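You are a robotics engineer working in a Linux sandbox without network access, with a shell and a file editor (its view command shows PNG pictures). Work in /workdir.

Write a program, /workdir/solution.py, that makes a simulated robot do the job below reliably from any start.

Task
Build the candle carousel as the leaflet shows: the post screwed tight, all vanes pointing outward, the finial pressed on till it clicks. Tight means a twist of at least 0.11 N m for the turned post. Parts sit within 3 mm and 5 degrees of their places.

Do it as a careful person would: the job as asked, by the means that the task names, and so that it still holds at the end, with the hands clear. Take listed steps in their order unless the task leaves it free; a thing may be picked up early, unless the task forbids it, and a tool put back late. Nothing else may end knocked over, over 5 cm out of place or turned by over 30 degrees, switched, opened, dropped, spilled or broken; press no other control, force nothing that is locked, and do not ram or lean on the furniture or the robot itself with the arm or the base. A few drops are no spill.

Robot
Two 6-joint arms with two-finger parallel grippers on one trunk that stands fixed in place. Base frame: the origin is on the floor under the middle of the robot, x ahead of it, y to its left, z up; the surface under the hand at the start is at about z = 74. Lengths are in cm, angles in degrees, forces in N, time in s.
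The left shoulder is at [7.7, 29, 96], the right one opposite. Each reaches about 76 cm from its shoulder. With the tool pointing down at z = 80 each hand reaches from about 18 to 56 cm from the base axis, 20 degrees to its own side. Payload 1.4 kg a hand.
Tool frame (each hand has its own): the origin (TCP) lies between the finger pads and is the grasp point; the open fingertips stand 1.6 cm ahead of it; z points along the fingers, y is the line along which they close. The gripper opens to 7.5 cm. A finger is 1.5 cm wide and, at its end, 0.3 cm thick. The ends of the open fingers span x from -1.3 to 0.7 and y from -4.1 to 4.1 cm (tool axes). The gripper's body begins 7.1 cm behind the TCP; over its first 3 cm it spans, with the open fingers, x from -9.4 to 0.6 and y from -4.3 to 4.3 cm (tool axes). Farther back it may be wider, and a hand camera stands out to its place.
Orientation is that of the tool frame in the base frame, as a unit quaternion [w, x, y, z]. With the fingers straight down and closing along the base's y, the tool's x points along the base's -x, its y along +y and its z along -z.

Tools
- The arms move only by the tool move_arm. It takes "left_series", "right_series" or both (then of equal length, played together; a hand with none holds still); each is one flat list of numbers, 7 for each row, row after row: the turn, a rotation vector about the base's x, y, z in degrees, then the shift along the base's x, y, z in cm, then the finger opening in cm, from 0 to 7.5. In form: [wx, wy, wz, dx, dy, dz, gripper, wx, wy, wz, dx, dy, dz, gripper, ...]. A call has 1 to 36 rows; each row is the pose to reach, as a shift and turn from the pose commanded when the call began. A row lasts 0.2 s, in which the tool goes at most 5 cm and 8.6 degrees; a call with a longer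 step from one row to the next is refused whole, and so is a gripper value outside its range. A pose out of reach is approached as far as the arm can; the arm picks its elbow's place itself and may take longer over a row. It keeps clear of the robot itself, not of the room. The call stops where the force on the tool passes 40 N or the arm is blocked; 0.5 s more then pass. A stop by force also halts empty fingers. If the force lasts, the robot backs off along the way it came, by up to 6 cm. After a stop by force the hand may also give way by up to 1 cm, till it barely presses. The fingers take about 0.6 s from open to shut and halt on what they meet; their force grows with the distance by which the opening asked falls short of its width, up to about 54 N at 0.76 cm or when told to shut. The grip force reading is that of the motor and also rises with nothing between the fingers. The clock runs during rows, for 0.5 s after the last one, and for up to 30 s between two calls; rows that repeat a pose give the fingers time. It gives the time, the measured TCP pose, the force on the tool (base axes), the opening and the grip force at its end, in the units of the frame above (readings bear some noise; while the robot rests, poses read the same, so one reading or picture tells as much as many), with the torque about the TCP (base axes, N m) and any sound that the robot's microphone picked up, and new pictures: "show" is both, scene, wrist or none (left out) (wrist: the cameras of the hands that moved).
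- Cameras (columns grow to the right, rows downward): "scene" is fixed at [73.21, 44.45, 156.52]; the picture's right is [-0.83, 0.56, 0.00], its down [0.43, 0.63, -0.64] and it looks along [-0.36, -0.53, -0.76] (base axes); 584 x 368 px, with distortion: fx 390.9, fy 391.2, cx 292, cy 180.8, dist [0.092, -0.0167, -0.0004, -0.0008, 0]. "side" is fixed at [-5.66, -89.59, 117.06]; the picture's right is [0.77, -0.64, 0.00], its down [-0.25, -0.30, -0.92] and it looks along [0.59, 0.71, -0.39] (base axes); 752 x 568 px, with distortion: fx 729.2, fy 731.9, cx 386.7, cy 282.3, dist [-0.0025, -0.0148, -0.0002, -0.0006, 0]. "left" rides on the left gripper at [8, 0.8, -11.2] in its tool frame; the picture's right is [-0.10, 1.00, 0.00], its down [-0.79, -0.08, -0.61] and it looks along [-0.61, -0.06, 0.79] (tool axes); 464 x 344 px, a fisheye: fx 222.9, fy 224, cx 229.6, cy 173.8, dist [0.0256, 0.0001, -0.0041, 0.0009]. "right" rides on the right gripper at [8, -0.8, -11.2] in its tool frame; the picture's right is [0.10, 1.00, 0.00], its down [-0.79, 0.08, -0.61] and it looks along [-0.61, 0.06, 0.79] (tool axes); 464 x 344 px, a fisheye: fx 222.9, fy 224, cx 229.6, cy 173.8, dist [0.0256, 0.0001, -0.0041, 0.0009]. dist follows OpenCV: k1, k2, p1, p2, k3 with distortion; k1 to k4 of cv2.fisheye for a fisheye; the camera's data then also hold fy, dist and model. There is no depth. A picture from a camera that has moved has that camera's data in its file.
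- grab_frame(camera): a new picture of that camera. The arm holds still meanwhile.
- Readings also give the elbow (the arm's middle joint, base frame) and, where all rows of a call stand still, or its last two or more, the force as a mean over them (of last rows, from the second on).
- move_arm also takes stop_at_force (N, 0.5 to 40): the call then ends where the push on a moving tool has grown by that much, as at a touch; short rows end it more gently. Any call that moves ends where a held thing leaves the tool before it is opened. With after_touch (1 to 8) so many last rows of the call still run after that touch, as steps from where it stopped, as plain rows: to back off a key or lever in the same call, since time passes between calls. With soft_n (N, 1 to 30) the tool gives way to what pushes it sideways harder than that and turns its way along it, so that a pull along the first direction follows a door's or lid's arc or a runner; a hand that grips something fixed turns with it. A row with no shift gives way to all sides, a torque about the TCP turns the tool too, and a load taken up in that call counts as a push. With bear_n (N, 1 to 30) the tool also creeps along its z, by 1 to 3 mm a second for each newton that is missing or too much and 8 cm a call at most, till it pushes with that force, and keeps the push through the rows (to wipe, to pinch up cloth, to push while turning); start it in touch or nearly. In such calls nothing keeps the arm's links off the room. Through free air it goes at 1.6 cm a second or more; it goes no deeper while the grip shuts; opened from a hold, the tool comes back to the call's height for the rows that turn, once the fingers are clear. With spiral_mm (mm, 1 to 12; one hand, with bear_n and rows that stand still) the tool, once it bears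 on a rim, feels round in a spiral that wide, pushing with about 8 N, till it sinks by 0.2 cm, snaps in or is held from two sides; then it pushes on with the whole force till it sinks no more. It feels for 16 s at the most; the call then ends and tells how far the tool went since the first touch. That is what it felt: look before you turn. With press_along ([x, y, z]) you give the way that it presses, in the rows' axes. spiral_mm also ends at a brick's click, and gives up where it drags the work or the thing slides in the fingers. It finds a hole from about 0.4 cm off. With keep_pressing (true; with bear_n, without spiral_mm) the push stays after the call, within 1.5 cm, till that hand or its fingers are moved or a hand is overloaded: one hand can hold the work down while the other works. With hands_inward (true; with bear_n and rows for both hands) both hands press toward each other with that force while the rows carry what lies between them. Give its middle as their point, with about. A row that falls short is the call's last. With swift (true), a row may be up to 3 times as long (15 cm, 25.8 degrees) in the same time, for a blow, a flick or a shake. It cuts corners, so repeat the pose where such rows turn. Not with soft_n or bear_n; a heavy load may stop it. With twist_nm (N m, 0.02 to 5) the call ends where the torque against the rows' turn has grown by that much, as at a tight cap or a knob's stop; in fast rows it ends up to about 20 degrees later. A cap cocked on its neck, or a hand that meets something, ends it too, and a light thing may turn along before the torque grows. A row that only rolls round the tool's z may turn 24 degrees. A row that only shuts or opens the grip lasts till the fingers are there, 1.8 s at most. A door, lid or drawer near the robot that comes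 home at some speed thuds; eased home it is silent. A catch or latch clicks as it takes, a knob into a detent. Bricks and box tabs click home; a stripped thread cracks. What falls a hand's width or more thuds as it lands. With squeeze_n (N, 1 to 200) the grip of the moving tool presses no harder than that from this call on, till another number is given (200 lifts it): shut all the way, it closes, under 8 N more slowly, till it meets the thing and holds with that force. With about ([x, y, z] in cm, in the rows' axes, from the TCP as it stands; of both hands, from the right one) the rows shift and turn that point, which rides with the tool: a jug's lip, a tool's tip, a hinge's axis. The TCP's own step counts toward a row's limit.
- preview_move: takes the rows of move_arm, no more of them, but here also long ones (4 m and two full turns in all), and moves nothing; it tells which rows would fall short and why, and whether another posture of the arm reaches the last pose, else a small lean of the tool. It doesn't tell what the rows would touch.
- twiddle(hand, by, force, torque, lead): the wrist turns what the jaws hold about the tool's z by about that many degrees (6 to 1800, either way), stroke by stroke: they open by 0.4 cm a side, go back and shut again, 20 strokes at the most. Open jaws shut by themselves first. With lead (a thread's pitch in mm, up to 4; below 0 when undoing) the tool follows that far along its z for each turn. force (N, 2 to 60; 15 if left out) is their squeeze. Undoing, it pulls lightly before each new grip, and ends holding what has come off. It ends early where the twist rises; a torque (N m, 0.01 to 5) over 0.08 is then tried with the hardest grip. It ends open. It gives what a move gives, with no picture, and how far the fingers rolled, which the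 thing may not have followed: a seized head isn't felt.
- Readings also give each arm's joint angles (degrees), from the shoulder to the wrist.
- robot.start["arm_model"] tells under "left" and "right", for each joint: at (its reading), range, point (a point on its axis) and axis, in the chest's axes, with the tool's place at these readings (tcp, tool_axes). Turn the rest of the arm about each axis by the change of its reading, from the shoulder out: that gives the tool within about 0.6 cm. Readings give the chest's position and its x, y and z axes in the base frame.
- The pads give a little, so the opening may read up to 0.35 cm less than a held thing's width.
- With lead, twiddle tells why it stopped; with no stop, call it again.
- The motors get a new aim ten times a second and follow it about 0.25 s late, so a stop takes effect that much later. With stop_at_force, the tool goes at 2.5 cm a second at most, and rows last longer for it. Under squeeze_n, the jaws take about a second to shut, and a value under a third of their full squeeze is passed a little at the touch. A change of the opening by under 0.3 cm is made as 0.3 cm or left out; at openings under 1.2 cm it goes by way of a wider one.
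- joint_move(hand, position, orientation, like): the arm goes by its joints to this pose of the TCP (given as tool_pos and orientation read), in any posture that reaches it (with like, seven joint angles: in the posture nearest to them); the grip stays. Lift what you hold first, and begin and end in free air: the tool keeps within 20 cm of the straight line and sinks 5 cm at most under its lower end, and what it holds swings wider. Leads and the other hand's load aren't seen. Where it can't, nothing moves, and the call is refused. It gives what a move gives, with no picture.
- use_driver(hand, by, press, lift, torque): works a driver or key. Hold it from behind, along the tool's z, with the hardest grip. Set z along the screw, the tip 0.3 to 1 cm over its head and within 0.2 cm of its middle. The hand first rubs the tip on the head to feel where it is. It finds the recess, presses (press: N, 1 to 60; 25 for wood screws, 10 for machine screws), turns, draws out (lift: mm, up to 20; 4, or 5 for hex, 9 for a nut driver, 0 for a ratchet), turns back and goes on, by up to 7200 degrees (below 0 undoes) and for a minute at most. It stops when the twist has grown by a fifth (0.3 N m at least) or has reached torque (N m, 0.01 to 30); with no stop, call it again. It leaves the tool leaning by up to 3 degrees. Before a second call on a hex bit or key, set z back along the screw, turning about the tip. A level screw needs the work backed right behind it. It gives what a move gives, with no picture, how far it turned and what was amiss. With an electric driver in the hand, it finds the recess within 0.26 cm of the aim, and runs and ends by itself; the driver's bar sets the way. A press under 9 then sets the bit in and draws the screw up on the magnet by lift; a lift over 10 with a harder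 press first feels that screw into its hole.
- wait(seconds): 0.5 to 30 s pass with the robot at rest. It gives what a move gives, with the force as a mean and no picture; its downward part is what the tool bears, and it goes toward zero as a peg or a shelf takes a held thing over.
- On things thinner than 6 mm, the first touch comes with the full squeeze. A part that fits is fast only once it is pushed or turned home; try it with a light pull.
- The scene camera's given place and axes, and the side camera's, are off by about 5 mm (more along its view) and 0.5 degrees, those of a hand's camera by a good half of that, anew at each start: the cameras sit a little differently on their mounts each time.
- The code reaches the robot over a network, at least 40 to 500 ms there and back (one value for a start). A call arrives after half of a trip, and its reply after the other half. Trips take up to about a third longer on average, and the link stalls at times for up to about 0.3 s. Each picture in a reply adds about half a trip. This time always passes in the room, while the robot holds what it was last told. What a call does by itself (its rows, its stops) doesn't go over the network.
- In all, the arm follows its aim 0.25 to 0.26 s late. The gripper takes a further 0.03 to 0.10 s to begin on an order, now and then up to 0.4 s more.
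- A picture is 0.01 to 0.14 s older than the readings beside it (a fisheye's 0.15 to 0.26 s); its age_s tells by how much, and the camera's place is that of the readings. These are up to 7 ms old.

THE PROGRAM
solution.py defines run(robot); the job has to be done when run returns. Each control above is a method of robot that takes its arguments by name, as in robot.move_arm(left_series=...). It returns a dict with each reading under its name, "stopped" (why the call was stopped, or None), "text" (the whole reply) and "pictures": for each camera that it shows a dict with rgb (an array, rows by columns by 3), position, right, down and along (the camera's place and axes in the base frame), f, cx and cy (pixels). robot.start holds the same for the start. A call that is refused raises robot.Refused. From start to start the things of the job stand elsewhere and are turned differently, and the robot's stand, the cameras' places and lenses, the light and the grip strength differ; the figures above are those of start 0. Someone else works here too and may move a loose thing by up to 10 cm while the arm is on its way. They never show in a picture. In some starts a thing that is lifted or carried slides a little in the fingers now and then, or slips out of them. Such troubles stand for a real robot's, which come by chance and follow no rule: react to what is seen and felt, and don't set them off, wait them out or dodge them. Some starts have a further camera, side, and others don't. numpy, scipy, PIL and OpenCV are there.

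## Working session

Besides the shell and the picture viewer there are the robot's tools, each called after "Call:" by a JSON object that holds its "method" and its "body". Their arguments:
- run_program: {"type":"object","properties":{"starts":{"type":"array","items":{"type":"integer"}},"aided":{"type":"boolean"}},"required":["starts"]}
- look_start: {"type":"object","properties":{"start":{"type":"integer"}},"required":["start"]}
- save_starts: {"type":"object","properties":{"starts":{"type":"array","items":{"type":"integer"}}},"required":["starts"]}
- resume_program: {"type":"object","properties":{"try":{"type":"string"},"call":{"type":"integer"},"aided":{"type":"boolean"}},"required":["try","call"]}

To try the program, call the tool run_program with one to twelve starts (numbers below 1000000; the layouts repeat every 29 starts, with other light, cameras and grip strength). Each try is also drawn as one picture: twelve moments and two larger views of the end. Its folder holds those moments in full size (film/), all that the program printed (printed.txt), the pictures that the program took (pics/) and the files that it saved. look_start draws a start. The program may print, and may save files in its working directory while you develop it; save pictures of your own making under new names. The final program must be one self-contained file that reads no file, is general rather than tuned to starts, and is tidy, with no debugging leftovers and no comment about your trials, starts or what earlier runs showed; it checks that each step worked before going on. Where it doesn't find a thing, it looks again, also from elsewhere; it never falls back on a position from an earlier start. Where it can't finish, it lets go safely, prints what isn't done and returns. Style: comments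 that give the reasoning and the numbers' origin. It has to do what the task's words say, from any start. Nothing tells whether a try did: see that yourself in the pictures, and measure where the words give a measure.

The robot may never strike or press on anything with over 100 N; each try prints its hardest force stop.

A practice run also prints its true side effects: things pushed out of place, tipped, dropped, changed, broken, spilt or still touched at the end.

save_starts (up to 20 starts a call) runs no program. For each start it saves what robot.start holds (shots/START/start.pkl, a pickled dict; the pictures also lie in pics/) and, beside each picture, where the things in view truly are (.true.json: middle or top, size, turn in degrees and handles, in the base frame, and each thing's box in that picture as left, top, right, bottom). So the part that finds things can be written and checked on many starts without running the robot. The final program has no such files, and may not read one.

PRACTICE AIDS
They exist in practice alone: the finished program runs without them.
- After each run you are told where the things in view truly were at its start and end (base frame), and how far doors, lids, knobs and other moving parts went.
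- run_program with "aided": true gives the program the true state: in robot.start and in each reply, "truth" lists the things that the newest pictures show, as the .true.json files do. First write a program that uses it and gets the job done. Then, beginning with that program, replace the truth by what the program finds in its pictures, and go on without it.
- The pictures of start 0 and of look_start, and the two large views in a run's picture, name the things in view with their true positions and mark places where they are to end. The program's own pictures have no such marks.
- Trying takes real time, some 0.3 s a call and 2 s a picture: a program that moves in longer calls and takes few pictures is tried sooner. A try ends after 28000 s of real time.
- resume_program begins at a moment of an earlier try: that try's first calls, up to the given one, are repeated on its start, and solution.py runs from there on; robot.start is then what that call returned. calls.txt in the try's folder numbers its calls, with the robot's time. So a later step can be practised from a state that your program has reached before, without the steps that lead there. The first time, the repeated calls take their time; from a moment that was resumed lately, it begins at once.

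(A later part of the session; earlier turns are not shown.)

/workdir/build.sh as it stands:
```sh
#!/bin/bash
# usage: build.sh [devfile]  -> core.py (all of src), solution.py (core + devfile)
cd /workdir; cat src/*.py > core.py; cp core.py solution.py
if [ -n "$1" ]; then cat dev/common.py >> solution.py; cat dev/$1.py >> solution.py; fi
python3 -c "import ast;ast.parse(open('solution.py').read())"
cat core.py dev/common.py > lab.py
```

```bash
cd /workdir && (OMP_NUM_THREADS=1 timeout 500 python t61.py 0 1 2 3 7 9 16 > /tmp/o1 2>&1 &  OMP_NUM_THREADS=1 timeout 500 python t61.py 4 5 6 8 10 11 13 15 > /tmp/o2 2>&1; wait); cat /tmp/o1 /tmp/o2 | cut -c1-260
```

```text
0 [36. -6.] 30 socR~ socL~ vanR~ basR posLR socL socR socR socL tapL tapL tapL tapL hubR vanR vanR vanR vanRR vanRR vanRR finR
1 [37.  1.] 36 posL~ socL~ finL~ vanR~ vanL~ basL posLR socL socL socL socL tapL tapL tapL tapL hubR vanR vanRR vanR vanR vanL vanR finLL
2 [36. -2.] 27 vanR~ socL~ basR posRR socL socL socL socL tapL tapL tapL tapL hubR vanRR vanR vanR vanRR vanRR vanRR finRR
3 [40.  5.] 25 vanL~ socL~ basR posLLL socL socL socL socL tapL tapL tapL tapL hubR vanR vanR vanL vanR vanRR vanRR finRR
7 [38. -6.] 32 vanR~ vanL~ socR~ basR posLRR socL socL socL socR tapL tapL tapL tapL hubR vanRR vanR vanR vanL vanRR vanRR finRR
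9 [35.  3.] 31 vanR~ vanR~ basL posLRR socL socL socL socL tapL tapL tapL tapL hubR vanR vanRR vanR vanRR vanR vanR finRR
16 [41. -7.] 25 vanR~ vanR~ basR posRRR socL socR socL socL tapL tapL tapL tapR hubR vanRR vanR vanR vanRR vanR vanRR finR
4 [40.  6.] 26 vanR~ posL~ basL posL socL socL socL socLL tapL tapL tapL tapL hubR vanL vanRR vanRR vanRR vanRR vanR finRR
5 [41. -7.] 28 socL~ basR posLLR socR socR socL socL tapL tapL tapR tapL hubL vanR vanR vanRR vanRRR vanRR vanRR finRR
6 [41. -7.] 27 vanL~ basR posLLR socL socL socR socL tapL tapL tapR tapL hubR HEMvanR~ vanRRRR vanRR vanR vanL vanR vanRR finRR
8 [42.  8.] 24 hubR~ socL~ vanR~ basL posLL socL socL socL socL tapL tapL tapL tapL hubR vanR vanR vanLL vanR vanR(-15)R vanRR finRR
10 [ 43. -10.] 25 vanL(15)~ basR posLRRR socL socL socL socLR tapL tapL tapL tapL hubR vanR vanRR vanL vanRR vanRR vanRR finR
11 [40. -6.] 31 socR~ socL~ basR posLR socL socL socR soc BLOCKED[43. 41.] tapL tapL tapL tapL hubR vanLL vanRL vanRR vanRRR vanRRR vanR finRR
13 [36.  2.] 27 finR~ socL~ basL posLL socL socL socL socL tapL tapL tapL tapL hubR HEMvanR~ vanR vanR vanR vanRR vanRR vanRR finR
15 [40. -6.] 30 vanR~ basL posLLR socR socR socL socL tapL tapL tapL tapL hubR HEMvanR~ HEMvanR~ HEMfinR~ vanR vanRR vanR vanR vanR vanRR finRR
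```

```bash
cd /workdir && ./build.sh full && rm -rf v/src039 && cp -r src v/src039
```

```text
(no output)
```

Call:
{"method": "run_program", "body": {"starts": [36,38,41,45,48,53,57,56,39,34,35,44], "aided": true}}

```text
start 36: the program ran to its end; ended at 2069 s after 1020 calls; force stops 0; side effects: none; picture: runs/039_start36/film.png
truly, at the start (base frame, cm): round carousel base middle [50.3, -11.6, 75.5], turned -93.0 degrees; brass candle socket middle [45.8, 41.4, 75.6], turned -12.0 degrees; small red taper middle [45.4, 28.8, 78.0], turned -90.0 degrees; brass candle socket middle [29.6, 16.9, 75.6], turned -45.0 degrees; small red taper middle [45.4, 21.6, 78.0], turned -90.0 degrees; brass candle socket middle [53.6, 28.7, 75.6], turned -42.0 degrees; small red taper middle [45.4, 14.4, 78.0], turned -90.0 degrees; brass candle socket middle [41.4, 2.6, 75.6], turned 55.0 degrees; small red taper middle [45.4, 7.2, 78.0], turned -90.0 degrees; vane hub middle [57.5, -34.7, 76.4], turned -60.0 degrees; wooden vane middle [32.9, 6.2, 75.3], turned 72.0 degrees; wooden vane middle [46.6, -31.7, 75.3], turned -82.0 degrees; wooden vane middle [29.2, -39.0, 75.3], turned -91.0 degrees; wooden vane middle [32.3, -18.1, 75.3], turned -118.0 degrees; wooden vane middle [47.0, -65.0, 75.3], turned -56.0 degrees; wooden vane middle [47.7, -55.9, 75.3], turned -170.0 degrees
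truly, at the end (base frame, cm): round carousel base middle [35.6, -6.0, 75.5], turned -81.0 degrees; brass candle socket middle [31.4, -11.8, 76.3], turned -180.0 degrees; small red taper middle [39.8, -0.1, 79.6], turned -155.0 degrees; brass candle socket middle [39.8, -0.2, 76.3], turned -84.0 degrees; small red taper middle [31.4, -11.8, 79.6], turned 53.0 degrees; brass candle socket middle [29.7, -1.9, 76.3], turned -83.0 degrees; small red taper middle [41.5, -10.2, 79.6], turned -81.0 degrees; brass candle socket middle [41.5, -10.2, 76.3], turned 124.0 degrees; small red taper middle [29.7, -1.9, 79.6], turned -82.0 degrees; vane hub middle [35.6, -6.1, 92.4], turned 107.0 degrees; wooden vane middle [42.4, -7.6, 92.1], turned -13.0 degrees; wooden vane middle [40.3, -1.0, 92.1], turned 47.0 degrees; wooden vane middle [30.9, -11.2, 92.1], turned -133.0 degrees; wooden vane middle [28.8, -4.5, 92.1], turned 167.0 degrees; wooden vane middle [33.6, 0.6, 92.1], turned 107.0 degrees; wooden vane middle [37.6, -12.7, 92.1], turned -73.0 degrees
Setback: the post can't be brought to its place as it is held
Setback: the right arm has no free way
Setback: the post is not where it was
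END None calls 1019 cpu 196

start 38: the program ran to its end; ended at 1750 s after 954 calls; force stops 0; side effects: none; picture: runs/039_start38/film.png
truly, at the start (base frame, cm): round carousel base middle [47.5, 4.3, 75.5], turned -93.0 degrees; brass candle socket middle [57.4, 43.0, 75.6], turned 86.0 degrees; small red taper middle [45.4, 43.8, 78.0], turned -90.0 degrees; brass candle socket middle [29.6, 34.9, 75.6], turned 135.0 degrees; small red taper middle [45.4, 36.6, 78.0], turned -90.0 degrees; brass candle socket middle [65.2, 34.3, 75.6], turned -15.0 degrees; small red taper middle [45.4, 29.4, 78.0], turned -90.0 degrees; brass candle socket middle [51.4, 18.9, 75.6], turned -71.0 degrees; small red taper middle [45.4, 22.2, 78.0], turned -90.0 degrees; vane hub middle [48.6, -28.1, 76.4], turned 0.0 degrees; wooden vane middle [29.9, -10.2, 75.3], turned 70.0 degrees; wooden vane middle [29.0, 0.8, 75.3], turned 142.0 degrees; wooden vane middle [51.7, -11.2, 75.3], turned 171.0 degrees; wooden vane middle [30.7, -22.5, 75.3], turned -97.0 degrees; wooden vane middle [40.7, -48.9, 75.3], turned 159.0 degrees; wooden vane middle [40.2, -37.5, 76.4], turned 0.0 degrees
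truly, at the end (base frame, cm): round carousel base middle [35.2, 2.9, 75.5], turned -110.0 degrees; brass candle socket middle [38.1, -3.6, 76.3], turned -145.0 degrees; small red taper middle [41.8, 5.9, 79.6], turned -125.0 degrees; brass candle socket middle [41.8, 5.9, 76.3], turned 168.0 degrees; small red taper middle [32.2, 9.5, 79.6], turned -125.0 degrees; brass candle socket middle [28.7, -0.1, 76.3], turned 111.0 degrees; small red taper middle [28.7, -0.1, 79.6], turned 86.0 degrees; brass candle socket middle [32.2, 9.5, 76.3], turned -93.0 degrees; small red taper middle [38.1, -3.6, 79.6], turned 99.0 degrees; vane hub middle [35.2, 3.0, 92.4], turned -128.0 degrees; wooden vane middle [32.6, 9.4, 92.1], turned 112.0 degrees; wooden vane middle [39.5, 8.4, 92.1], turned 52.0 degrees; wooden vane middle [42.1, 2.0, 92.1], turned -8.0 degrees; wooden vane middle [30.9, -2.5, 92.1], turned -128.0 degrees; wooden vane middle [37.8, -3.5, 92.1], turned -68.0 degrees; wooden vane middle [28.3, 4.0, 92.1], turned 172.0 degrees
END None calls 953 cpu 172

start 41: the program ran to its end; ended at 2006 s after 958 calls; force stops 0; side effects: none; picture: runs/039_start41/film.png
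truly, at the start (base frame, cm): round carousel base middle [59.1, -0.5, 75.5], turned -90.0 degrees; brass candle socket middle [63.9, 30.8, 75.6], turned -136.0 degrees; small red taper middle [55.4, 33.8, 78.0], turned -90.0 degrees; brass candle socket middle [63.0, 18.2, 75.6], turned 41.0 degrees; small red taper middle [55.4, 26.6, 78.0], turned -90.0 degrees; brass candle socket middle [38.6, 18.9, 75.6], turned -18.0 degrees; small red taper middle [55.4, 19.4, 78.0], turned -90.0 degrees; brass candle socket middle [49.8, 33.7, 75.8], turned 65.0 degrees; small red taper middle [55.4, 12.2, 78.0], turned -90.0 degrees; vane hub middle [62.9, -23.8, 76.4], turned -77.0 degrees; wooden vane middle [43.9, -14.0, 75.3], turned 12.0 degrees; wooden vane middle [41.0, -41.0, 75.3], turned -119.0 degrees; wooden vane middle [43.0, -27.4, 75.0], turned -98.0 degrees; wooden vane middle [49.3, -40.1, 75.2], turned 88.0 degrees; wooden vane middle [66.7, -43.6, 75.3], turned -17.0 degrees; wooden vane middle [47.7, -52.7, 75.3], turned 129.0 degrees
truly, at the end (base frame, cm): round carousel base middle [41.9, -9.0, 75.5], turned -158.0 degrees; brass candle socket middle [48.5, -11.8, 76.3], turned 163.0 degrees; small red taper middle [39.1, -15.6, 79.6], turned -51.0 degrees; brass candle socket middle [35.3, -6.2, 76.3], turned 23.0 degrees; small red taper middle [35.3, -6.3, 79.6], turned -66.0 degrees; brass candle socket middle [39.1, -15.6, 76.3], turned -14.0 degrees; small red taper middle [44.7, -2.4, 79.6], turned -126.0 degrees; brass candle socket middle [44.7, -2.4, 76.3], turned -24.0 degrees; small red taper middle [48.5, -11.8, 79.6], turned -22.0 degrees; vane hub middle [41.8, -9.0, 92.4], turned 166.0 degrees; wooden vane middle [46.7,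 -4.0, 92.1], turned 46.0 degrees; wooden vane middle [35.1, -7.3, 92.1], turned 166.0 degrees; wooden vane middle [48.6, -10.7, 92.1], turned -14.0 degrees; wooden vane middle [49.3, -40.1, 75.2], turned 88.0 degrees; wooden vane middle [37.0, -14.0, 92.1], turned -134.0 degrees; wooden vane middle [40.0, -2.3, 92.1], turned 106.0 degrees
Setback: the right arm has no free way
Setback: no way was found to take the vane
Setback: no way was found to take the vane
Setback: no way was found to take the vane
Setback: no way was found to take the vane
Setback: no way was found to take the vane
Setback: no way was found to take the vane
Setback: no way was found to take the vane
END no way was found to take the vane calls 957 cpu 235

start 45: the program ran to its end; ended at 1960 s after 996 calls; force stops 0; side effects: none; picture: runs/039_start45/film.png
truly, at the start (base frame, cm): round carousel base middle [54.0, -5.7, 75.5], turned -90.0 degrees; brass candle socket middle [64.5, 13.7, 75.6], turned -5.0 degrees; small red taper middle [50.4, 33.8, 78.0], turned -90.0 degrees; brass candle socket middle [33.2, 29.4, 75.6], turned -10.0 degrees; small red taper middle [50.4, 26.6, 78.0], turned -90.0 degrees; brass candle socket middle [65.5, 39.7, 75.6], turned -31.0 degrees; small red taper middle [50.4, 19.4, 78.0], turned -90.0 degrees; brass candle socket middle [34.8, 9.8, 75.6], turned 138.0 degrees; small red taper middle [50.4, 12.2, 78.0], turned -90.0 degrees; vane hub middle [60.3, -21.4, 76.4], turned 89.0 degrees; wooden vane middle [61.5, -31.0, 75.3], turned -8.0 degrees; wooden vane middle [34.9, -3.9, 75.3], turned 88.0 degrees; wooden vane middle [34.4, -17.1, 75.3], turned 52.0 degrees; wooden vane middle [51.0, -43.9, 75.3],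 turned -163.0 degrees; wooden vane middle [63.5, -42.5, 75.3], turned -70.0 degrees; wooden vane middle [49.5, -54.6, 75.3], turned 43.0 degrees
truly, at the end (base frame, cm): round carousel base middle [39.8, -7.7, 75.5], turned -81.0 degrees; brass candle socket middle [34.0, -3.5, 76.3], turned -11.0 degrees; small red taper middle [35.6, -13.5, 79.6], turned -80.0 degrees; brass candle socket middle [45.6, -11.9, 76.3], turned -3.0 degrees; small red taper middle [34.1, -3.5, 79.6], turned -75.0 degrees; brass candle socket middle [44.1, -1.9, 76.3], turned -75.0 degrees; small red taper middle [44.1, -2.0, 79.6], turned -127.0 degrees; brass candle socket middle [35.5, -13.5, 76.3], turned 115.0 degrees; small red taper middle [45.6, -11.9, 79.6], turned -21.0 degrees; vane hub middle [39.8, -7.7, 92.4], turned 32.0 degrees; wooden vane middle [45.7, -4.0, 92.1], turned 32.0 degrees; wooden vane middle [40.1, -14.6, 92.1], turned -88.0 degrees; wooden vane middle [34.0, -11.5, 92.1], turned -148.0 degrees; wooden vane middle [39.5, -0.8, 92.1], turned 92.0 degrees; wooden vane middle [46.0, -10.9, 92.1], turned -28.0 degrees; wooden vane middle [33.7, -4.5, 92.1], turned 152.0 degrees
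Setback: the right arm can't reach that far
Setback: the right arm has no free way
Setback: the right arm has no free way
END None calls 995 cpu 248

start 48: the program ran to its end; ended at 1704 s after 913 calls; force stops 0; side effects: none; picture: runs/039_start48/film.png
truly, at the start (base frame, cm): round carousel base middle [44.5, -3.5, 75.5], turned 94.0 degrees; brass candle socket middle [38.6, 44.8, 75.6], turned 31.0 degrees; small red taper middle [40.4, 33.8, 78.0], turned -90.0 degrees; brass candle socket middle [51.4, 23.5, 75.6], turned 136.0 degrees; small red taper middle [40.4, 26.6, 78.0], turned -90.0 degrees; brass candle socket middle [25.2, 25.5, 75.6], turned 18.0 degrees; small red taper middle [40.4, 19.4, 78.0], turned -90.0 degrees; brass candle socket middle [26.7, 9.0, 75.6], turned -15.0 degrees; small red taper middle [40.4, 12.2, 78.0], turned -90.0 degrees; vane hub middle [50.9, -35.6, 76.4], turned -93.0 degrees; wooden vane middle [40.3, -17.5, 75.3], turned -22.0 degrees; wooden vane middle [26.1, -15.5, 75.3], turned 157.0 degrees; wooden vane middle [26.2, -2.4, 75.3], turned 20.0 degrees; wooden vane middle [27.1, -25.9, 75.3], turned -103.0 degrees; wooden vane middle [53.2, -22.5, 75.3], turned -13.0 degrees; wooden vane middle [34.3, -54.0, 75.3], turned 145.0 degrees
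truly, at the end (base frame, cm): round carousel base middle [33.8, -2.4, 75.5], turned 97.0 degrees; brass candle socket middle [29.4, -8.1, 76.3], turned -142.0 degrees; small red taper middle [28.2, 1.9, 79.6], turned -128.0 degrees; brass candle socket middle [39.5, -6.9, 76.3], turned 99.0 degrees; small red taper middle [29.4, -8.0, 79.6], turned 51.0 degrees; brass candle socket middle [28.2, 2.0, 76.3], turned 25.0 degrees; small red taper middle [38.2, 3.3, 79.6], turned -144.0 degrees; brass candle socket middle [38.2, 3.3, 76.3], turned -44.0 degrees; small red taper middle [39.5, -6.9, 79.6], turned -83.0 degrees; vane hub middle [33.8, -2.4, 92.4], turned 164.0 degrees; wooden vane middle [35.5, -9.1, 92.1], turned -76.0 degrees; wooden vane middle [27.1, -0.5, 92.1], turned 164.0 degrees; wooden vane middle [32.1, 4.3, 92.1], turned 104.0 degrees; wooden vane middle [28.8, -7.2, 92.1], turned -136.0 degrees; wooden vane middle [40.5, -4.3, 92.1], turned -16.0 degrees; wooden vane middle [38.8, 2.4, 92.1], turned 44.0 degrees
Setback: the left arm has no free way
Setback: the left arm has no free way
END None calls 912 cpu 186

start 53: the program ran to its end; ended at 2207 s after 1142 calls; force stops 0; side effects: none; picture: runs/039_start53/film.png
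truly, at the start (base frame, cm): round carousel base middle [58.6, -9.5, 75.5], turned -178.0 degrees; brass candle socket middle [34.1, 11.8, 75.6], turned 83.0 degrees; small red taper middle [50.4, 28.8, 78.0], turned -90.0 degrees; brass candle socket middle [33.9, 18.8, 75.6], turned 112.0 degrees; small red taper middle [50.4, 21.6, 78.0], turned -90.0 degrees; brass candle socket middle [61.8, 34.0, 75.6], turned 86.0 degrees; small red taper middle [50.4, 14.4, 78.0], turned -90.0 degrees; brass candle socket middle [57.6, 27.6, 75.6], turned 66.0 degrees; small red taper middle [50.4, 7.2, 78.0], turned -90.0 degrees; vane hub middle [64.8, -28.4, 76.4], turned 171.0 degrees; wooden vane middle [35.6, -33.9, 75.3], turned -127.0 degrees; wooden vane middle [36.5, -13.6, 75.3], turned 66.0 degrees; wooden vane middle [53.6, -31.3, 75.3], turned -139.0 degrees; wooden vane middle [36.5, -48.9, 75.3], turned -88.0 degrees; wooden vane middle [65.0, -50.1, 75.3], turned -42.0 degrees; wooden vane middle [51.5, -46.4, 75.3], turned 102.0 degrees
truly, at the end (base frame, cm): round carousel base middle [40.1, -8.7, 75.5], turned -144.0 degrees; brass candle socket middle [41.3, -1.6, 76.3], turned 72.0 degrees; small red taper middle [47.2, -9.8, 79.6], turned -143.0 degrees; brass candle socket middle [33.0, -7.6, 76.3], turned -73.0 degrees; small red taper middle [33.0, -7.6, 79.6], turned 52.0 degrees; brass candle socket middle [47.2, -9.8, 76.3], turned 114.0 degrees; small red taper middle [39.0, -15.8, 79.6], turned -55.0 degrees; brass candle socket middle [39.0, -15.8, 76.3], turned 143.0 degrees; small red taper middle [41.3, -1.6, 79.6], turned -127.0 degrees; vane hub middle [40.1, -8.7, 92.4], turned -25.0 degrees; wooden vane middle [46.4, -11.6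, 92.1], turned -25.0 degrees; wooden vane middle [45.8, -4.7, 92.1], turned 35.0 degrees; wooden vane middle [34.4, -12.6, 92.1], turned -145.0 degrees; wooden vane middle [39.5, -1.7, 92.1], turned 95.0 degrees; wooden vane middle [40.8, -15.6, 92.1], turned -85.0 degrees; wooden vane middle [33.8, -5.7, 92.1], turned 155.0 degrees
Setback: no way was found to take the socket
Setback: no way was found to take the vane
Setback: no way was found to take the vane
Setback: no way was found to take the vane
Setback: the vane is not where it was
Setback: the finial lies otherwise than it seemed
END None calls 1141 cpu 232

start 57: the program ran to its end; ended at 1748 s after 961 calls; force stops 0; side effects: none; picture: runs/039_start57/film.png
truly, at the start (base frame, cm): round carousel base middle [51.8, 7.6, 75.5], turned 106.0 degrees; brass candle socket middle [29.2, 16.0, 75.6], turned 3.0 degrees; small red taper middle [45.4, 43.8, 78.0], turned -90.0 degrees; brass candle socket middle [50.9, 55.7, 75.6], turned 30.0 degrees; small red taper middle [45.4, 36.6, 78.0], turned -90.0 degrees; brass candle socket middle [35.4, 49.4, 75.6], turned 127.0 degrees; small red taper middle [45.4, 29.4, 78.0], turned -90.0 degrees; brass candle socket middle [68.3, 19.1, 75.6], turned 85.0 degrees; small red taper middle [45.4, 22.2, 78.0], turned -90.0 degrees; vane hub middle [48.1, -14.0, 76.4], turned 154.0 degrees; wooden vane middle [34.6, 10.3, 75.3], turned 73.0 degrees; wooden vane middle [31.1, -35.9, 75.3], turned 82.0 degrees; wooden vane middle [50.2, -41.5, 75.3], turned -119.0 degrees; wooden vane middle [31.0, -24.8, 75.3], turned -108.0 degrees; wooden vane middle [35.0, -2.3, 75.3], turned 84.0 degrees; wooden vane middle [28.8, -6.7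, 75.3], turned 82.0 degrees
truly, at the end (base frame, cm): round carousel base middle [35.6, 2.4, 75.5], turned 73.0 degrees; brass candle socket middle [32.2, 8.8, 76.3], turned 21.0 degrees; small red taper middle [32.2, 8.8, 79.6], turned -142.0 degrees; brass candle socket middle [29.4, -1.0, 76.3], turned 147.0 degrees; small red taper middle [41.9, 5.9, 79.6], turned -120.0 degrees; brass candle socket middle [41.9, 5.8, 76.3], turned 100.0 degrees; small red taper middle [29.4, -1.0, 79.6], turned 89.0 degrees; brass candle socket middle [39.1, -3.9, 76.3], turned 136.0 degrees; small red taper middle [39.1, -3.9, 79.6], turned 178.0 degrees; vane hub middle [35.6, 2.4, 92.4], turned -58.0 degrees; wooden vane middle [38.8, 8.5, 92.1], turned 62.0 degrees; wooden vane middle [31.9, 8.3, 92.1], turned 122.0 degrees; wooden vane middle [39.4, -3.5, 92.1], turned -58.0 degrees; wooden vane middle [28.7, 2.1, 92.1], turned -178.0 degrees; wooden vane middle [42.6, 2.7, 92.1], turned 2.0 degrees; wooden vane middle [32.4, -3.8, 92.1], turned -118.0 degrees
END None calls 960 cpu 150

start 56: the program ran to its end; ended at 2011 s after 1120 calls; force stops 0; side effects: none; picture: runs/039_start56/film.png
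truly, at the start (base frame, cm): round carousel base middle [39.6, 1.0, 75.5], turned 18.0 degrees; brass candle socket middle [46.5, 52.5, 75.6], turned 119.0 degrees; small red taper middle [50.4, 38.8, 78.0], turned -90.0 degrees; brass candle socket middle [34.0, 18.7, 75.6], turned 76.0 degrees; small red taper middle [50.4, 31.6, 78.0], turned -90.0 degrees; brass candle socket middle [36.0, 39.1, 75.6], turned -31.0 degrees; small red taper middle [50.4, 24.4, 78.0], turned -90.0 degrees; brass candle socket middle [67.3, 26.7, 75.6], turned 0.0 degrees; small red taper middle [50.4, 17.2, 78.0], turned -90.0 degrees; vane hub middle [62.7, -15.4, 76.4], turned 95.0 degrees; wooden vane middle [52.7, -24.2, 75.3], turned -125.0 degrees; wooden vane middle [61.7, -27.3, 75.3], turned -92.0 degrees; wooden vane middle [34.8, -41.3, 75.3], turned -148.0 degrees; wooden vane middle [59.9, -44.3, 75.3], turned -94.0 degrees; wooden vane middle [32.8, -28.4, 75.3], turned 84.0 degrees; wooden vane middle [45.2, -42.5, 76.4], turned 0.0 degrees
truly, at the end (base frame, cm): round carousel base middle [37.1, -3.5, 75.5], turned 11.0 degrees; brass candle socket middle [43.1, -7.5, 76.3], turned 162.0 degrees; small red taper middle [43.1, -7.5, 79.6], turned -170.0 degrees; brass candle socket middle [41.1, 2.5, 76.3], turned 41.0 degrees; small red taper middle [31.1, 0.5, 79.6], turned -72.0 degrees; brass candle socket middle [31.1, 0.5, 76.3], turned -76.0 degrees; small red taper middle [33.1, -9.5, 79.6], turned 131.0 degrees; brass candle socket middle [33.1, -9.5, 76.3], turned 12.0 degrees; small red taper middle [41.1, 2.5, 79.6], turned -152.0 degrees; vane hub middle [37.1, -3.5, 92.4], turned 18.0 degrees; wooden vane middle [35.7, -10.3, 92.1], turned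 -102.0 degrees; wooden vane middle [43.7, -1.3, 92.1], turned 18.0 degrees; wooden vane middle [38.5, 3.3, 92.1], turned 78.0 degrees; wooden vane middle [42.3, -8.2, 92.1], turned -42.0 degrees; wooden vane middle [31.9, 1.1, 92.1], turned 138.0 degrees; wooden vane middle [30.5, -5.7, 92.1], turned -162.0 degrees
Setback: the socket is not where it was
Setback: the hub is not where it was
END None calls 1119 cpu 195

start 39: the program ran to its end; ended at 2090 s after 1096 calls; force stops 0; side effects: none; picture: runs/039_start39/film.png
truly, at the start (base frame, cm): round carousel base middle [49.4, -2.6, 75.5], turned -107.0 degrees; brass candle socket middle [65.5, 31.9, 75.6], turned 43.0 degrees; small red taper middle [55.4, 33.8, 78.0], turned -90.0 degrees; brass candle socket middle [41.9, 42.8, 75.6], turned -115.0 degrees; small red taper middle [55.4, 26.6, 78.0], turned -90.0 degrees; brass candle socket middle [66.2, 20.8, 75.6], turned -111.0 degrees; small red taper middle [55.4, 19.4, 78.0], turned -90.0 degrees; brass candle socket middle [49.9, 13.7, 75.8], turned -145.0 degrees; small red taper middle [55.4, 12.2, 78.0], turned -90.0 degrees; vane hub middle [64.4, -53.8, 76.4], turned 176.0 degrees; wooden vane middle [40.8, -49.8, 75.3], turned -86.0 degrees; wooden vane middle [37.6, -24.3, 75.3], turned 73.0 degrees; wooden vane middle [57.4, -26.7, 75.3], turned -84.0 degrees; wooden vane middle [50.2, -37.1, 76.4], turned 0.0 degrees; wooden vane middle [62.7, -28.7, 75.3], turned 101.0 degrees; wooden vane middle [50.8, -58.1, 75.3], turned -151.0 degrees
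truly, at the end (base frame, cm): round carousel base middle [42.3, -9.2, 75.5], turned -100.0 degrees; brass candle socket middle [36.4, -13.3, 76.3], turned 98.0 degrees; small red taper middle [38.2, -3.3, 79.6], turned -147.0 degrees; brass candle socket middle [48.2, -5.1, 76.3], turned -177.0 degrees; small red taper middle [36.5, -13.3, 79.6], turned -85.0 degrees; brass candle socket middle [46.5, -15.1, 76.3], turned -145.0 degrees; small red taper middle [46.5, -15.1, 79.6], turned -69.0 degrees; brass candle socket middle [38.2, -3.4, 76.3], turned 171.0 degrees; small red taper middle [48.3, -5.1, 79.6], turned -145.0 degrees; vane hub middle [42.3, -9.2, 92.4], turned 159.0 degrees; wooden vane middle [37.0, -13.7, 92.1], turned -141.0 degrees; wooden vane middle [35.8, -6.8, 92.1], turned 159.0 degrees; wooden vane middle [48.8, -11.7, 92.1], turned -21.0 degrees; wooden vane middle [43.4, -16.1, 92.1], turned -81.0 degrees; wooden vane middle [41.2, -2.4, 92.1], turned 99.0 degrees; wooden vane middle [47.7, -4.8, 92.1], turned 39.0 degrees
Setback: no way was found to take the post
Setback: no way was found to take the post
Setback: no way was found to take the post
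Setback: no way was found to take the post
Setback: no way was found to take the post
Setback: no way was found to take the post
Setback: the post can't be brought to its place as it is held
Setback: the right arm has no free way
END None calls 1095 cpu 216

start 34: the program ran to its end; ended at 2589 s after 1141 calls; force stops 0; side effects: none; picture: runs/039_start34/film.png
truly, at the start (base frame, cm): round carousel base middle [42.8, -12.8, 75.5], turned -89.0 degrees; brass candle socket middle [47.8, 0.7, 75.6], turned 93.0 degrees; small red taper middle [50.4, 28.8, 78.0], turned -90.0 degrees; brass candle socket middle [49.1, 37.3, 75.6], turned 27.0 degrees; small red taper middle [50.4, 21.6, 78.0], turned -90.0 degrees; brass candle socket middle [57.6, -4.6, 75.6], turned 90.0 degrees; small red taper middle [50.4, 14.4, 78.0], turned -90.0 degrees; brass candle socket middle [34.9, 8.7, 75.6], turned 36.0 degrees; small red taper middle [50.4, 7.2, 78.0], turned -90.0 degrees; vane hub middle [60.8, 4.5, 76.4], turned -19.0 degrees; wooden vane middle [34.4, -45.7, 75.3], turned -155.0 degrees; wooden vane middle [45.2, -31.7, 76.4], turned 0.0 degrees; wooden vane middle [45.2, -36.9, 76.4], turned 0.0 degrees; wooden vane middle [65.3, -17.0, 75.3], turned -12.0 degrees; wooden vane middle [70.7, -35.6, 75.3], turned -83.0 degrees; wooden vane middle [51.0, -54.7, 75.3], turned -79.0 degrees
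truly, at the end (base frame, cm): round carousel base middle [38.4, -7.6, 75.5], turned -103.0 degrees; brass candle socket middle [32.3, -11.4, 76.3], turned -125.0 degrees; small red taper middle [34.6, -1.5, 79.6], turned -133.0 degrees; brass candle socket middle [34.6, -1.5, 76.3], turned -18.0 degrees; small red taper middle [32.3, -11.4, 79.6], turned -71.0 degrees; brass candle socket middle [42.2, -13.7, 76.3], turned 141.0 degrees; small red taper middle [42.3, -13.8, 79.6], turned -28.0 degrees; brass candle socket middle [44.5, -3.8, 76.3], turned -40.0 degrees; small red taper middle [44.5, -3.8, 79.6], turned -27.0 degrees; vane hub middle [38.4, -7.6, 92.4], turned 106.0 degrees; wooden vane middle [43.2, -2.6, 92.1], turned 46.0 degrees; wooden vane middle [31.7, -5.9, 92.1], turned 166.0 degrees; wooden vane middle [33.6, -12.6, 92.1], turned -134.0 degrees; wooden vane middle [45.2, -9.3, 92.1], turned -14.0 degrees; wooden vane middle [40.4, -14.3, 92.1], turned -74.0 degrees; wooden vane middle [36.5, -0.9, 92.1], turned 106.0 degrees
Setback: the post can't be brought to its place as it is held
Setback: the socket is not where it was
Setback: the base is not where it was
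Setback: the finial lies otherwise than it seemed
END None calls 1140 cpu 275

start 35: the program ran to its end; ended at 2462 s after 1062 calls; force stops 0; side effects: none; picture: runs/039_start35/film.png
truly, at the start (base frame, cm): round carousel base middle [55.4, -6.2, 75.5], turned 171.0 degrees; brass candle socket middle [36.5, 33.2, 75.6], turned -140.0 degrees; small red taper middle [50.4, 28.8, 78.0], turned -90.0 degrees; brass candle socket middle [33.7, 21.1, 75.6], turned -49.0 degrees; small red taper middle [50.4, 21.6, 78.0], turned -90.0 degrees; brass candle socket middle [35.9, 13.6, 75.6], turned 141.0 degrees; small red taper middle [50.4, 14.4, 78.0], turned -90.0 degrees; brass candle socket middle [34.7, 5.4, 75.6], turned -84.0 degrees; small red taper middle [50.4, 7.2, 78.0], turned -90.0 degrees; vane hub middle [60.7, -27.8, 76.4], turned 2.0 degrees; wooden vane middle [35.3, -22.5, 75.3], turned -166.0 degrees; wooden vane middle [48.8, -27.0, 75.3], turned 130.0 degrees; wooden vane middle [34.1, -41.8, 75.3], turned -119.0 degrees; wooden vane middle [35.7, -5.7, 75.3], turned 58.0 degrees; wooden vane middle [38.9, -58.4, 75.3], turned 115.0 degrees; wooden vane middle [50.0, -45.7, 75.3], turned 64.0 degrees
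truly, at the end (base frame, cm): round carousel base middle [40.4, -8.5, 75.5], turned -178.0 degrees; brass candle socket middle [45.3, -3.3, 76.3], turned 144.0 degrees; small red taper middle [35.4, -13.7, 79.6], turned 16.0 degrees; brass candle socket middle [35.4, -13.7, 76.3], turned -49.0 degrees; small red taper middle [45.3, -3.3, 79.6], turned -120.0 degrees; brass candle socket middle [35.2, -3.6, 76.3], turned 122.0 degrees; small red taper middle [35.2, -3.6, 79.6], turned -53.0 degrees; brass candle socket middle [45.6, -13.4, 76.3], turned -26.0 degrees; small red taper middle [45.6, -13.4, 79.6], turned -88.0 degrees; vane hub middle [40.4, -8.5, 92.4], turned -116.0 degrees; wooden vane middle [37.4, -14.8, 92.1], turned -116.0 degrees; wooden vane middle [44.3, -14.3, 92.1], turned -56.0 degrees; wooden vane middle [36.5, -2.8, 92.1], turned 124.0 degrees; wooden vane middle [43.4, -2.3, 92.1], turned 64.0 degrees; wooden vane middle [47.3, -8.0, 92.1], turned 4.0 degrees; wooden vane middle [33.5, -9.0, 92.1], turned -176.0 degrees
Setback: the right arm has no free way
Setback: no way was found to take the vane
Setback: no way was found to take the vane
Setback: the right arm can't reach that far
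END None calls 1061 cpu 270

start 44: the program ran to its end; ended at 1903 s after 1022 calls; force stops 0; side effects: none; picture: runs/039_start44/film.png
truly, at the start (base frame, cm): round carousel base middle [70.4, 2.0, 75.5], turned 115.0 degrees; brass candle socket middle [34.5, 11.1, 75.6], turned 60.0 degrees; small red taper middle [50.4, 28.8, 78.0], turned -90.0 degrees; brass candle socket middle [37.3, 17.7, 75.6], turned 167.0 degrees; small red taper middle [50.4, 21.6, 78.0], turned -90.0 degrees; brass candle socket middle [35.2, 31.1, 75.6], turned -149.0 degrees; small red taper middle [50.4, 14.4, 78.0], turned -90.0 degrees; brass candle socket middle [57.4, -14.5, 75.6], turned 84.0 degrees; small red taper middle [50.4, 7.2, 78.0], turned -90.0 degrees; vane hub middle [60.8, -39.4, 76.4], turned 8.0 degrees; wooden vane middle [38.9, -22.8, 75.3], turned -162.0 degrees; wooden vane middle [53.4, -27.7, 75.3], turned -155.0 degrees; wooden vane middle [40.1, -2.3, 75.3], turned -164.0 degrees; wooden vane middle [44.6, -47.4, 75.8], turned 117.0 degrees; wooden vane middle [33.6, -43.7, 75.3], turned 64.0 degrees; wooden vane middle [52.6, -63.4, 75.3], turned -70.0 degrees
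truly, at the end (base frame, cm): round carousel base middle [40.8, -7.1, 75.5], turned 105.0 degrees; brass candle socket middle [47.0, -10.7, 76.3], turned 30.0 degrees; small red taper middle [34.5, -3.4, 79.6], turned 46.0 degrees; brass candle socket middle [44.4, -0.9, 76.3], turned 163.0 degrees; small red taper middle [47.0, -10.7, 79.6], turned 134.0 degrees; brass candle socket middle [34.5, -3.4, 76.3], turned 13.0 degrees; small red taper middle [44.4, -0.9, 79.6], turned -124.0 degrees; brass candle socket middle [37.1, -13.2, 76.3], turned 112.0 degrees; small red taper middle [37.1, -13.2, 79.6], turned -46.0 degrees; vane hub middle [40.8, -7.0, 92.4], turned -141.0 degrees; wooden vane middle [41.8, -13.9, 92.1], turned -81.0 degrees; wooden vane middle [47.2, -9.5, 92.1], turned -21.0 degrees; wooden vane middle [35.3, -11.3, 92.1], turned -141.0 degrees; wooden vane middle [46.2, -2.7, 92.1], turned 39.0 degrees; wooden vane middle [39.7, -0.2, 92.1], turned 99.0 degrees; wooden vane middle [34.3, -4.5, 92.1], turned 159.0 degrees
Setback: the post lies otherwise than it seemed
Setback: the left arm can't reach that far
Setback: the taper can't be brought to its place as it is held
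END None calls 1021 cpu 184
```

```bash
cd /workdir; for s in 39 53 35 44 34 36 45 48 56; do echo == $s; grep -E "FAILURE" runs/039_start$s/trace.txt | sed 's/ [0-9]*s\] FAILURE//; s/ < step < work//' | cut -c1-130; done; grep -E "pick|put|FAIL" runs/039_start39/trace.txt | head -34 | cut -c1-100
```

```text
== 39
[84 Blocked('no way was found to take the post') choose < fetch < fit
[116 Blocked('no way was found to take the post') choose < fetch < fit
[116 Blocked('no way was found to take the post') choose < fetch < fit
[116 Blocked('no way was found to take the post') choose < fetch < fit
[116 Blocked('no way was found to take the post') choose < fetch < fit
[116 Blocked('no way was found to take the post') choose < fetch < fit
[144 Failed("the post can't be brought to its place as it is held") best_of < landing < put_down < fetch < fit
[623 Failed('the right arm has no free way') reach < pick < fetch < fit
== 53
[364 Blocked('no way was found to take the socket') choose < fetch < fit
[639 Blocked('no way was found to take the vane') choose < move_aside
[651 Blocked('no way was found to take the vane') choose < move_aside
[664 Blocked('no way was found to take the vane') choose < move_aside
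[745 Lost('the vane is not where it was') pick < fetch < fit
[1039 Failed('the finial lies otherwise than it seemed') tool < pick < fetch < fit
== 35
[330 Failed('the right arm has no free way') reach < enter < fit
[597 Blocked('no way was found to take the vane') choose < move_aside
[711 Blocked('no way was found to take the vane') choose < fetch < fit
[795 Failed("the right arm can't reach that far") reach < enter < fit
== 44
[84 Failed('the post lies otherwise than it seemed') tool < pick < fetch < fit
[467 Failed("the left arm can't reach that far") glide < line_up < enter < fit
[473 Failed("the taper can't be brought to its place as it is held") best_of < fit
== 34
[96 Failed("the post can't be brought to its place as it is held") best_of < landing < put_down < fetch < fit
[324 Lost('the socket is not where it was') expect < pick < fetch < fit
[941 Lost('the base is not where it was') expect < leave < fit
[1083 Failed('the finial lies otherwise than it seemed') tool < pick < fetch < fit
== 36
[130 Failed("the post can't be brought to its place as it is held") best_of < landing < put_down < fetch < fit
[528 Failed('the right arm has no free way') reach < pick < fetch < fit
[848 Lost('the post is not where it was') expect < spin < spin_for < fetch < fit
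== 45
[108 Failed("the right arm can't reach that far") reach < put_down < fetch < fit
[307 Failed('the right arm has no free way') reach < enter < fit
[395 Failed('the right arm has no free way') reach < pick < fetch < fit
== 48
[682 Failed('the left arm has no free way') reach < pick < fetch < fit
[767 Failed('the left arm has no free way') reach < pick < fetch < fit
== 56
[369 Lost('the socket is not where it was') expect < pick < fetch < fit
[631 Lost('the hub is not where it was') expect < measure < line_up < enter < fit
[48 290s] pick vane right 69 0 [ 37.  -24.7  75.3] 48
[58 316s] put vane [ 40.1 -58.6  74.7] 83 0
[66 335s] pick base right 0 0 [49.2 -3.  75.5] 0
[76 353s] put base [42.8 -9.7 74. ] 0 0
[84 373s] FAILURE Blocked('no way was found to take the post') choose < fetch < fit < step < work
[96 409s] pick taper left 0 0 [55.3 18.9 78. ] 0
[108 432s] put taper [39.9 10.4 74. ] 0 0
[116 453s] FAILURE Blocked('no way was found to take the post') choose < fetch < fit < step < work
[116 463s] FAILURE Blocked('no way was found to take the post') choose < fetch < fit < step < work
[116 472s] FAILURE Blocked('no way was found to take the post') choose < fetch < fit < step < work
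[116 482s] FAILURE Blocked('no way was found to take the post') choose < fetch < fit < step < work
[116 491s] FAILURE Blocked('no way was found to take the post') choose < fetch < fit < step < work
[116 499s] pick post left 69 0 [70.6  5.1 75.5] 36
[125 526s] put post [40.3 50.  76.1] 95 0
[133 547s] pick post left 23 0 [48.1 46.7 75.5] 29
[144 563s] FAILURE Failed("the post can't be brought to its place as it is held") best_of < landing 
[147 569s] put post [ 60.7 -12.3  74. ] 0 0.35
[155 597s] pick post right 19 0 [ 60.6 -12.2  82.4] 60
[165 614s] put post [ 53.1 -28.8  74. ] 0 0
[173 627s] pick post right 0 0 [ 53.1 -28.7  82.4] 0
[306 917s] pick socket left 6 0 [49.8 13.3 75.8] 22
[337 974s] pick socket left 8 0 [42.1 42.6 75.6] 43
[368 1043s] pick socket left 6 0 [65.5 31.4 75.6] 34
[397 1105s] pick socket left 6 0 [66.2 20.3 75.6] 34
[406 1118s] put socket [41.4  5.8 74. ] 0 0
[414 1134s] pick socket right 0 0 [41.6  5.7 75.6] 0
[448 1205s] pick taper left 1 0 [55.4 33.3 77.9] 12
[531 1357s] pick taper left 8 0 [55.3 11.7 77.9] 43
[586 1454s] pick taper left 8 0 [55.4 26.1 77.9] 43
[622 1535s] pick taper right 8 0 [39.9 10.3 77.4] 43
[623 1555s] FAILURE Failed('the right arm has no free way') reach < pick < fetch < fit < step < work
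[635 1588s] pick taper right 6 0 [39.9 10.3 77.4] 34
[688 1696s] pick hub right 6 0 [ 63.6 -54.4  76.4] 34
[723 1768s] pick vane right 3 0 [ 49.6 -37.6  76.4] 13
```

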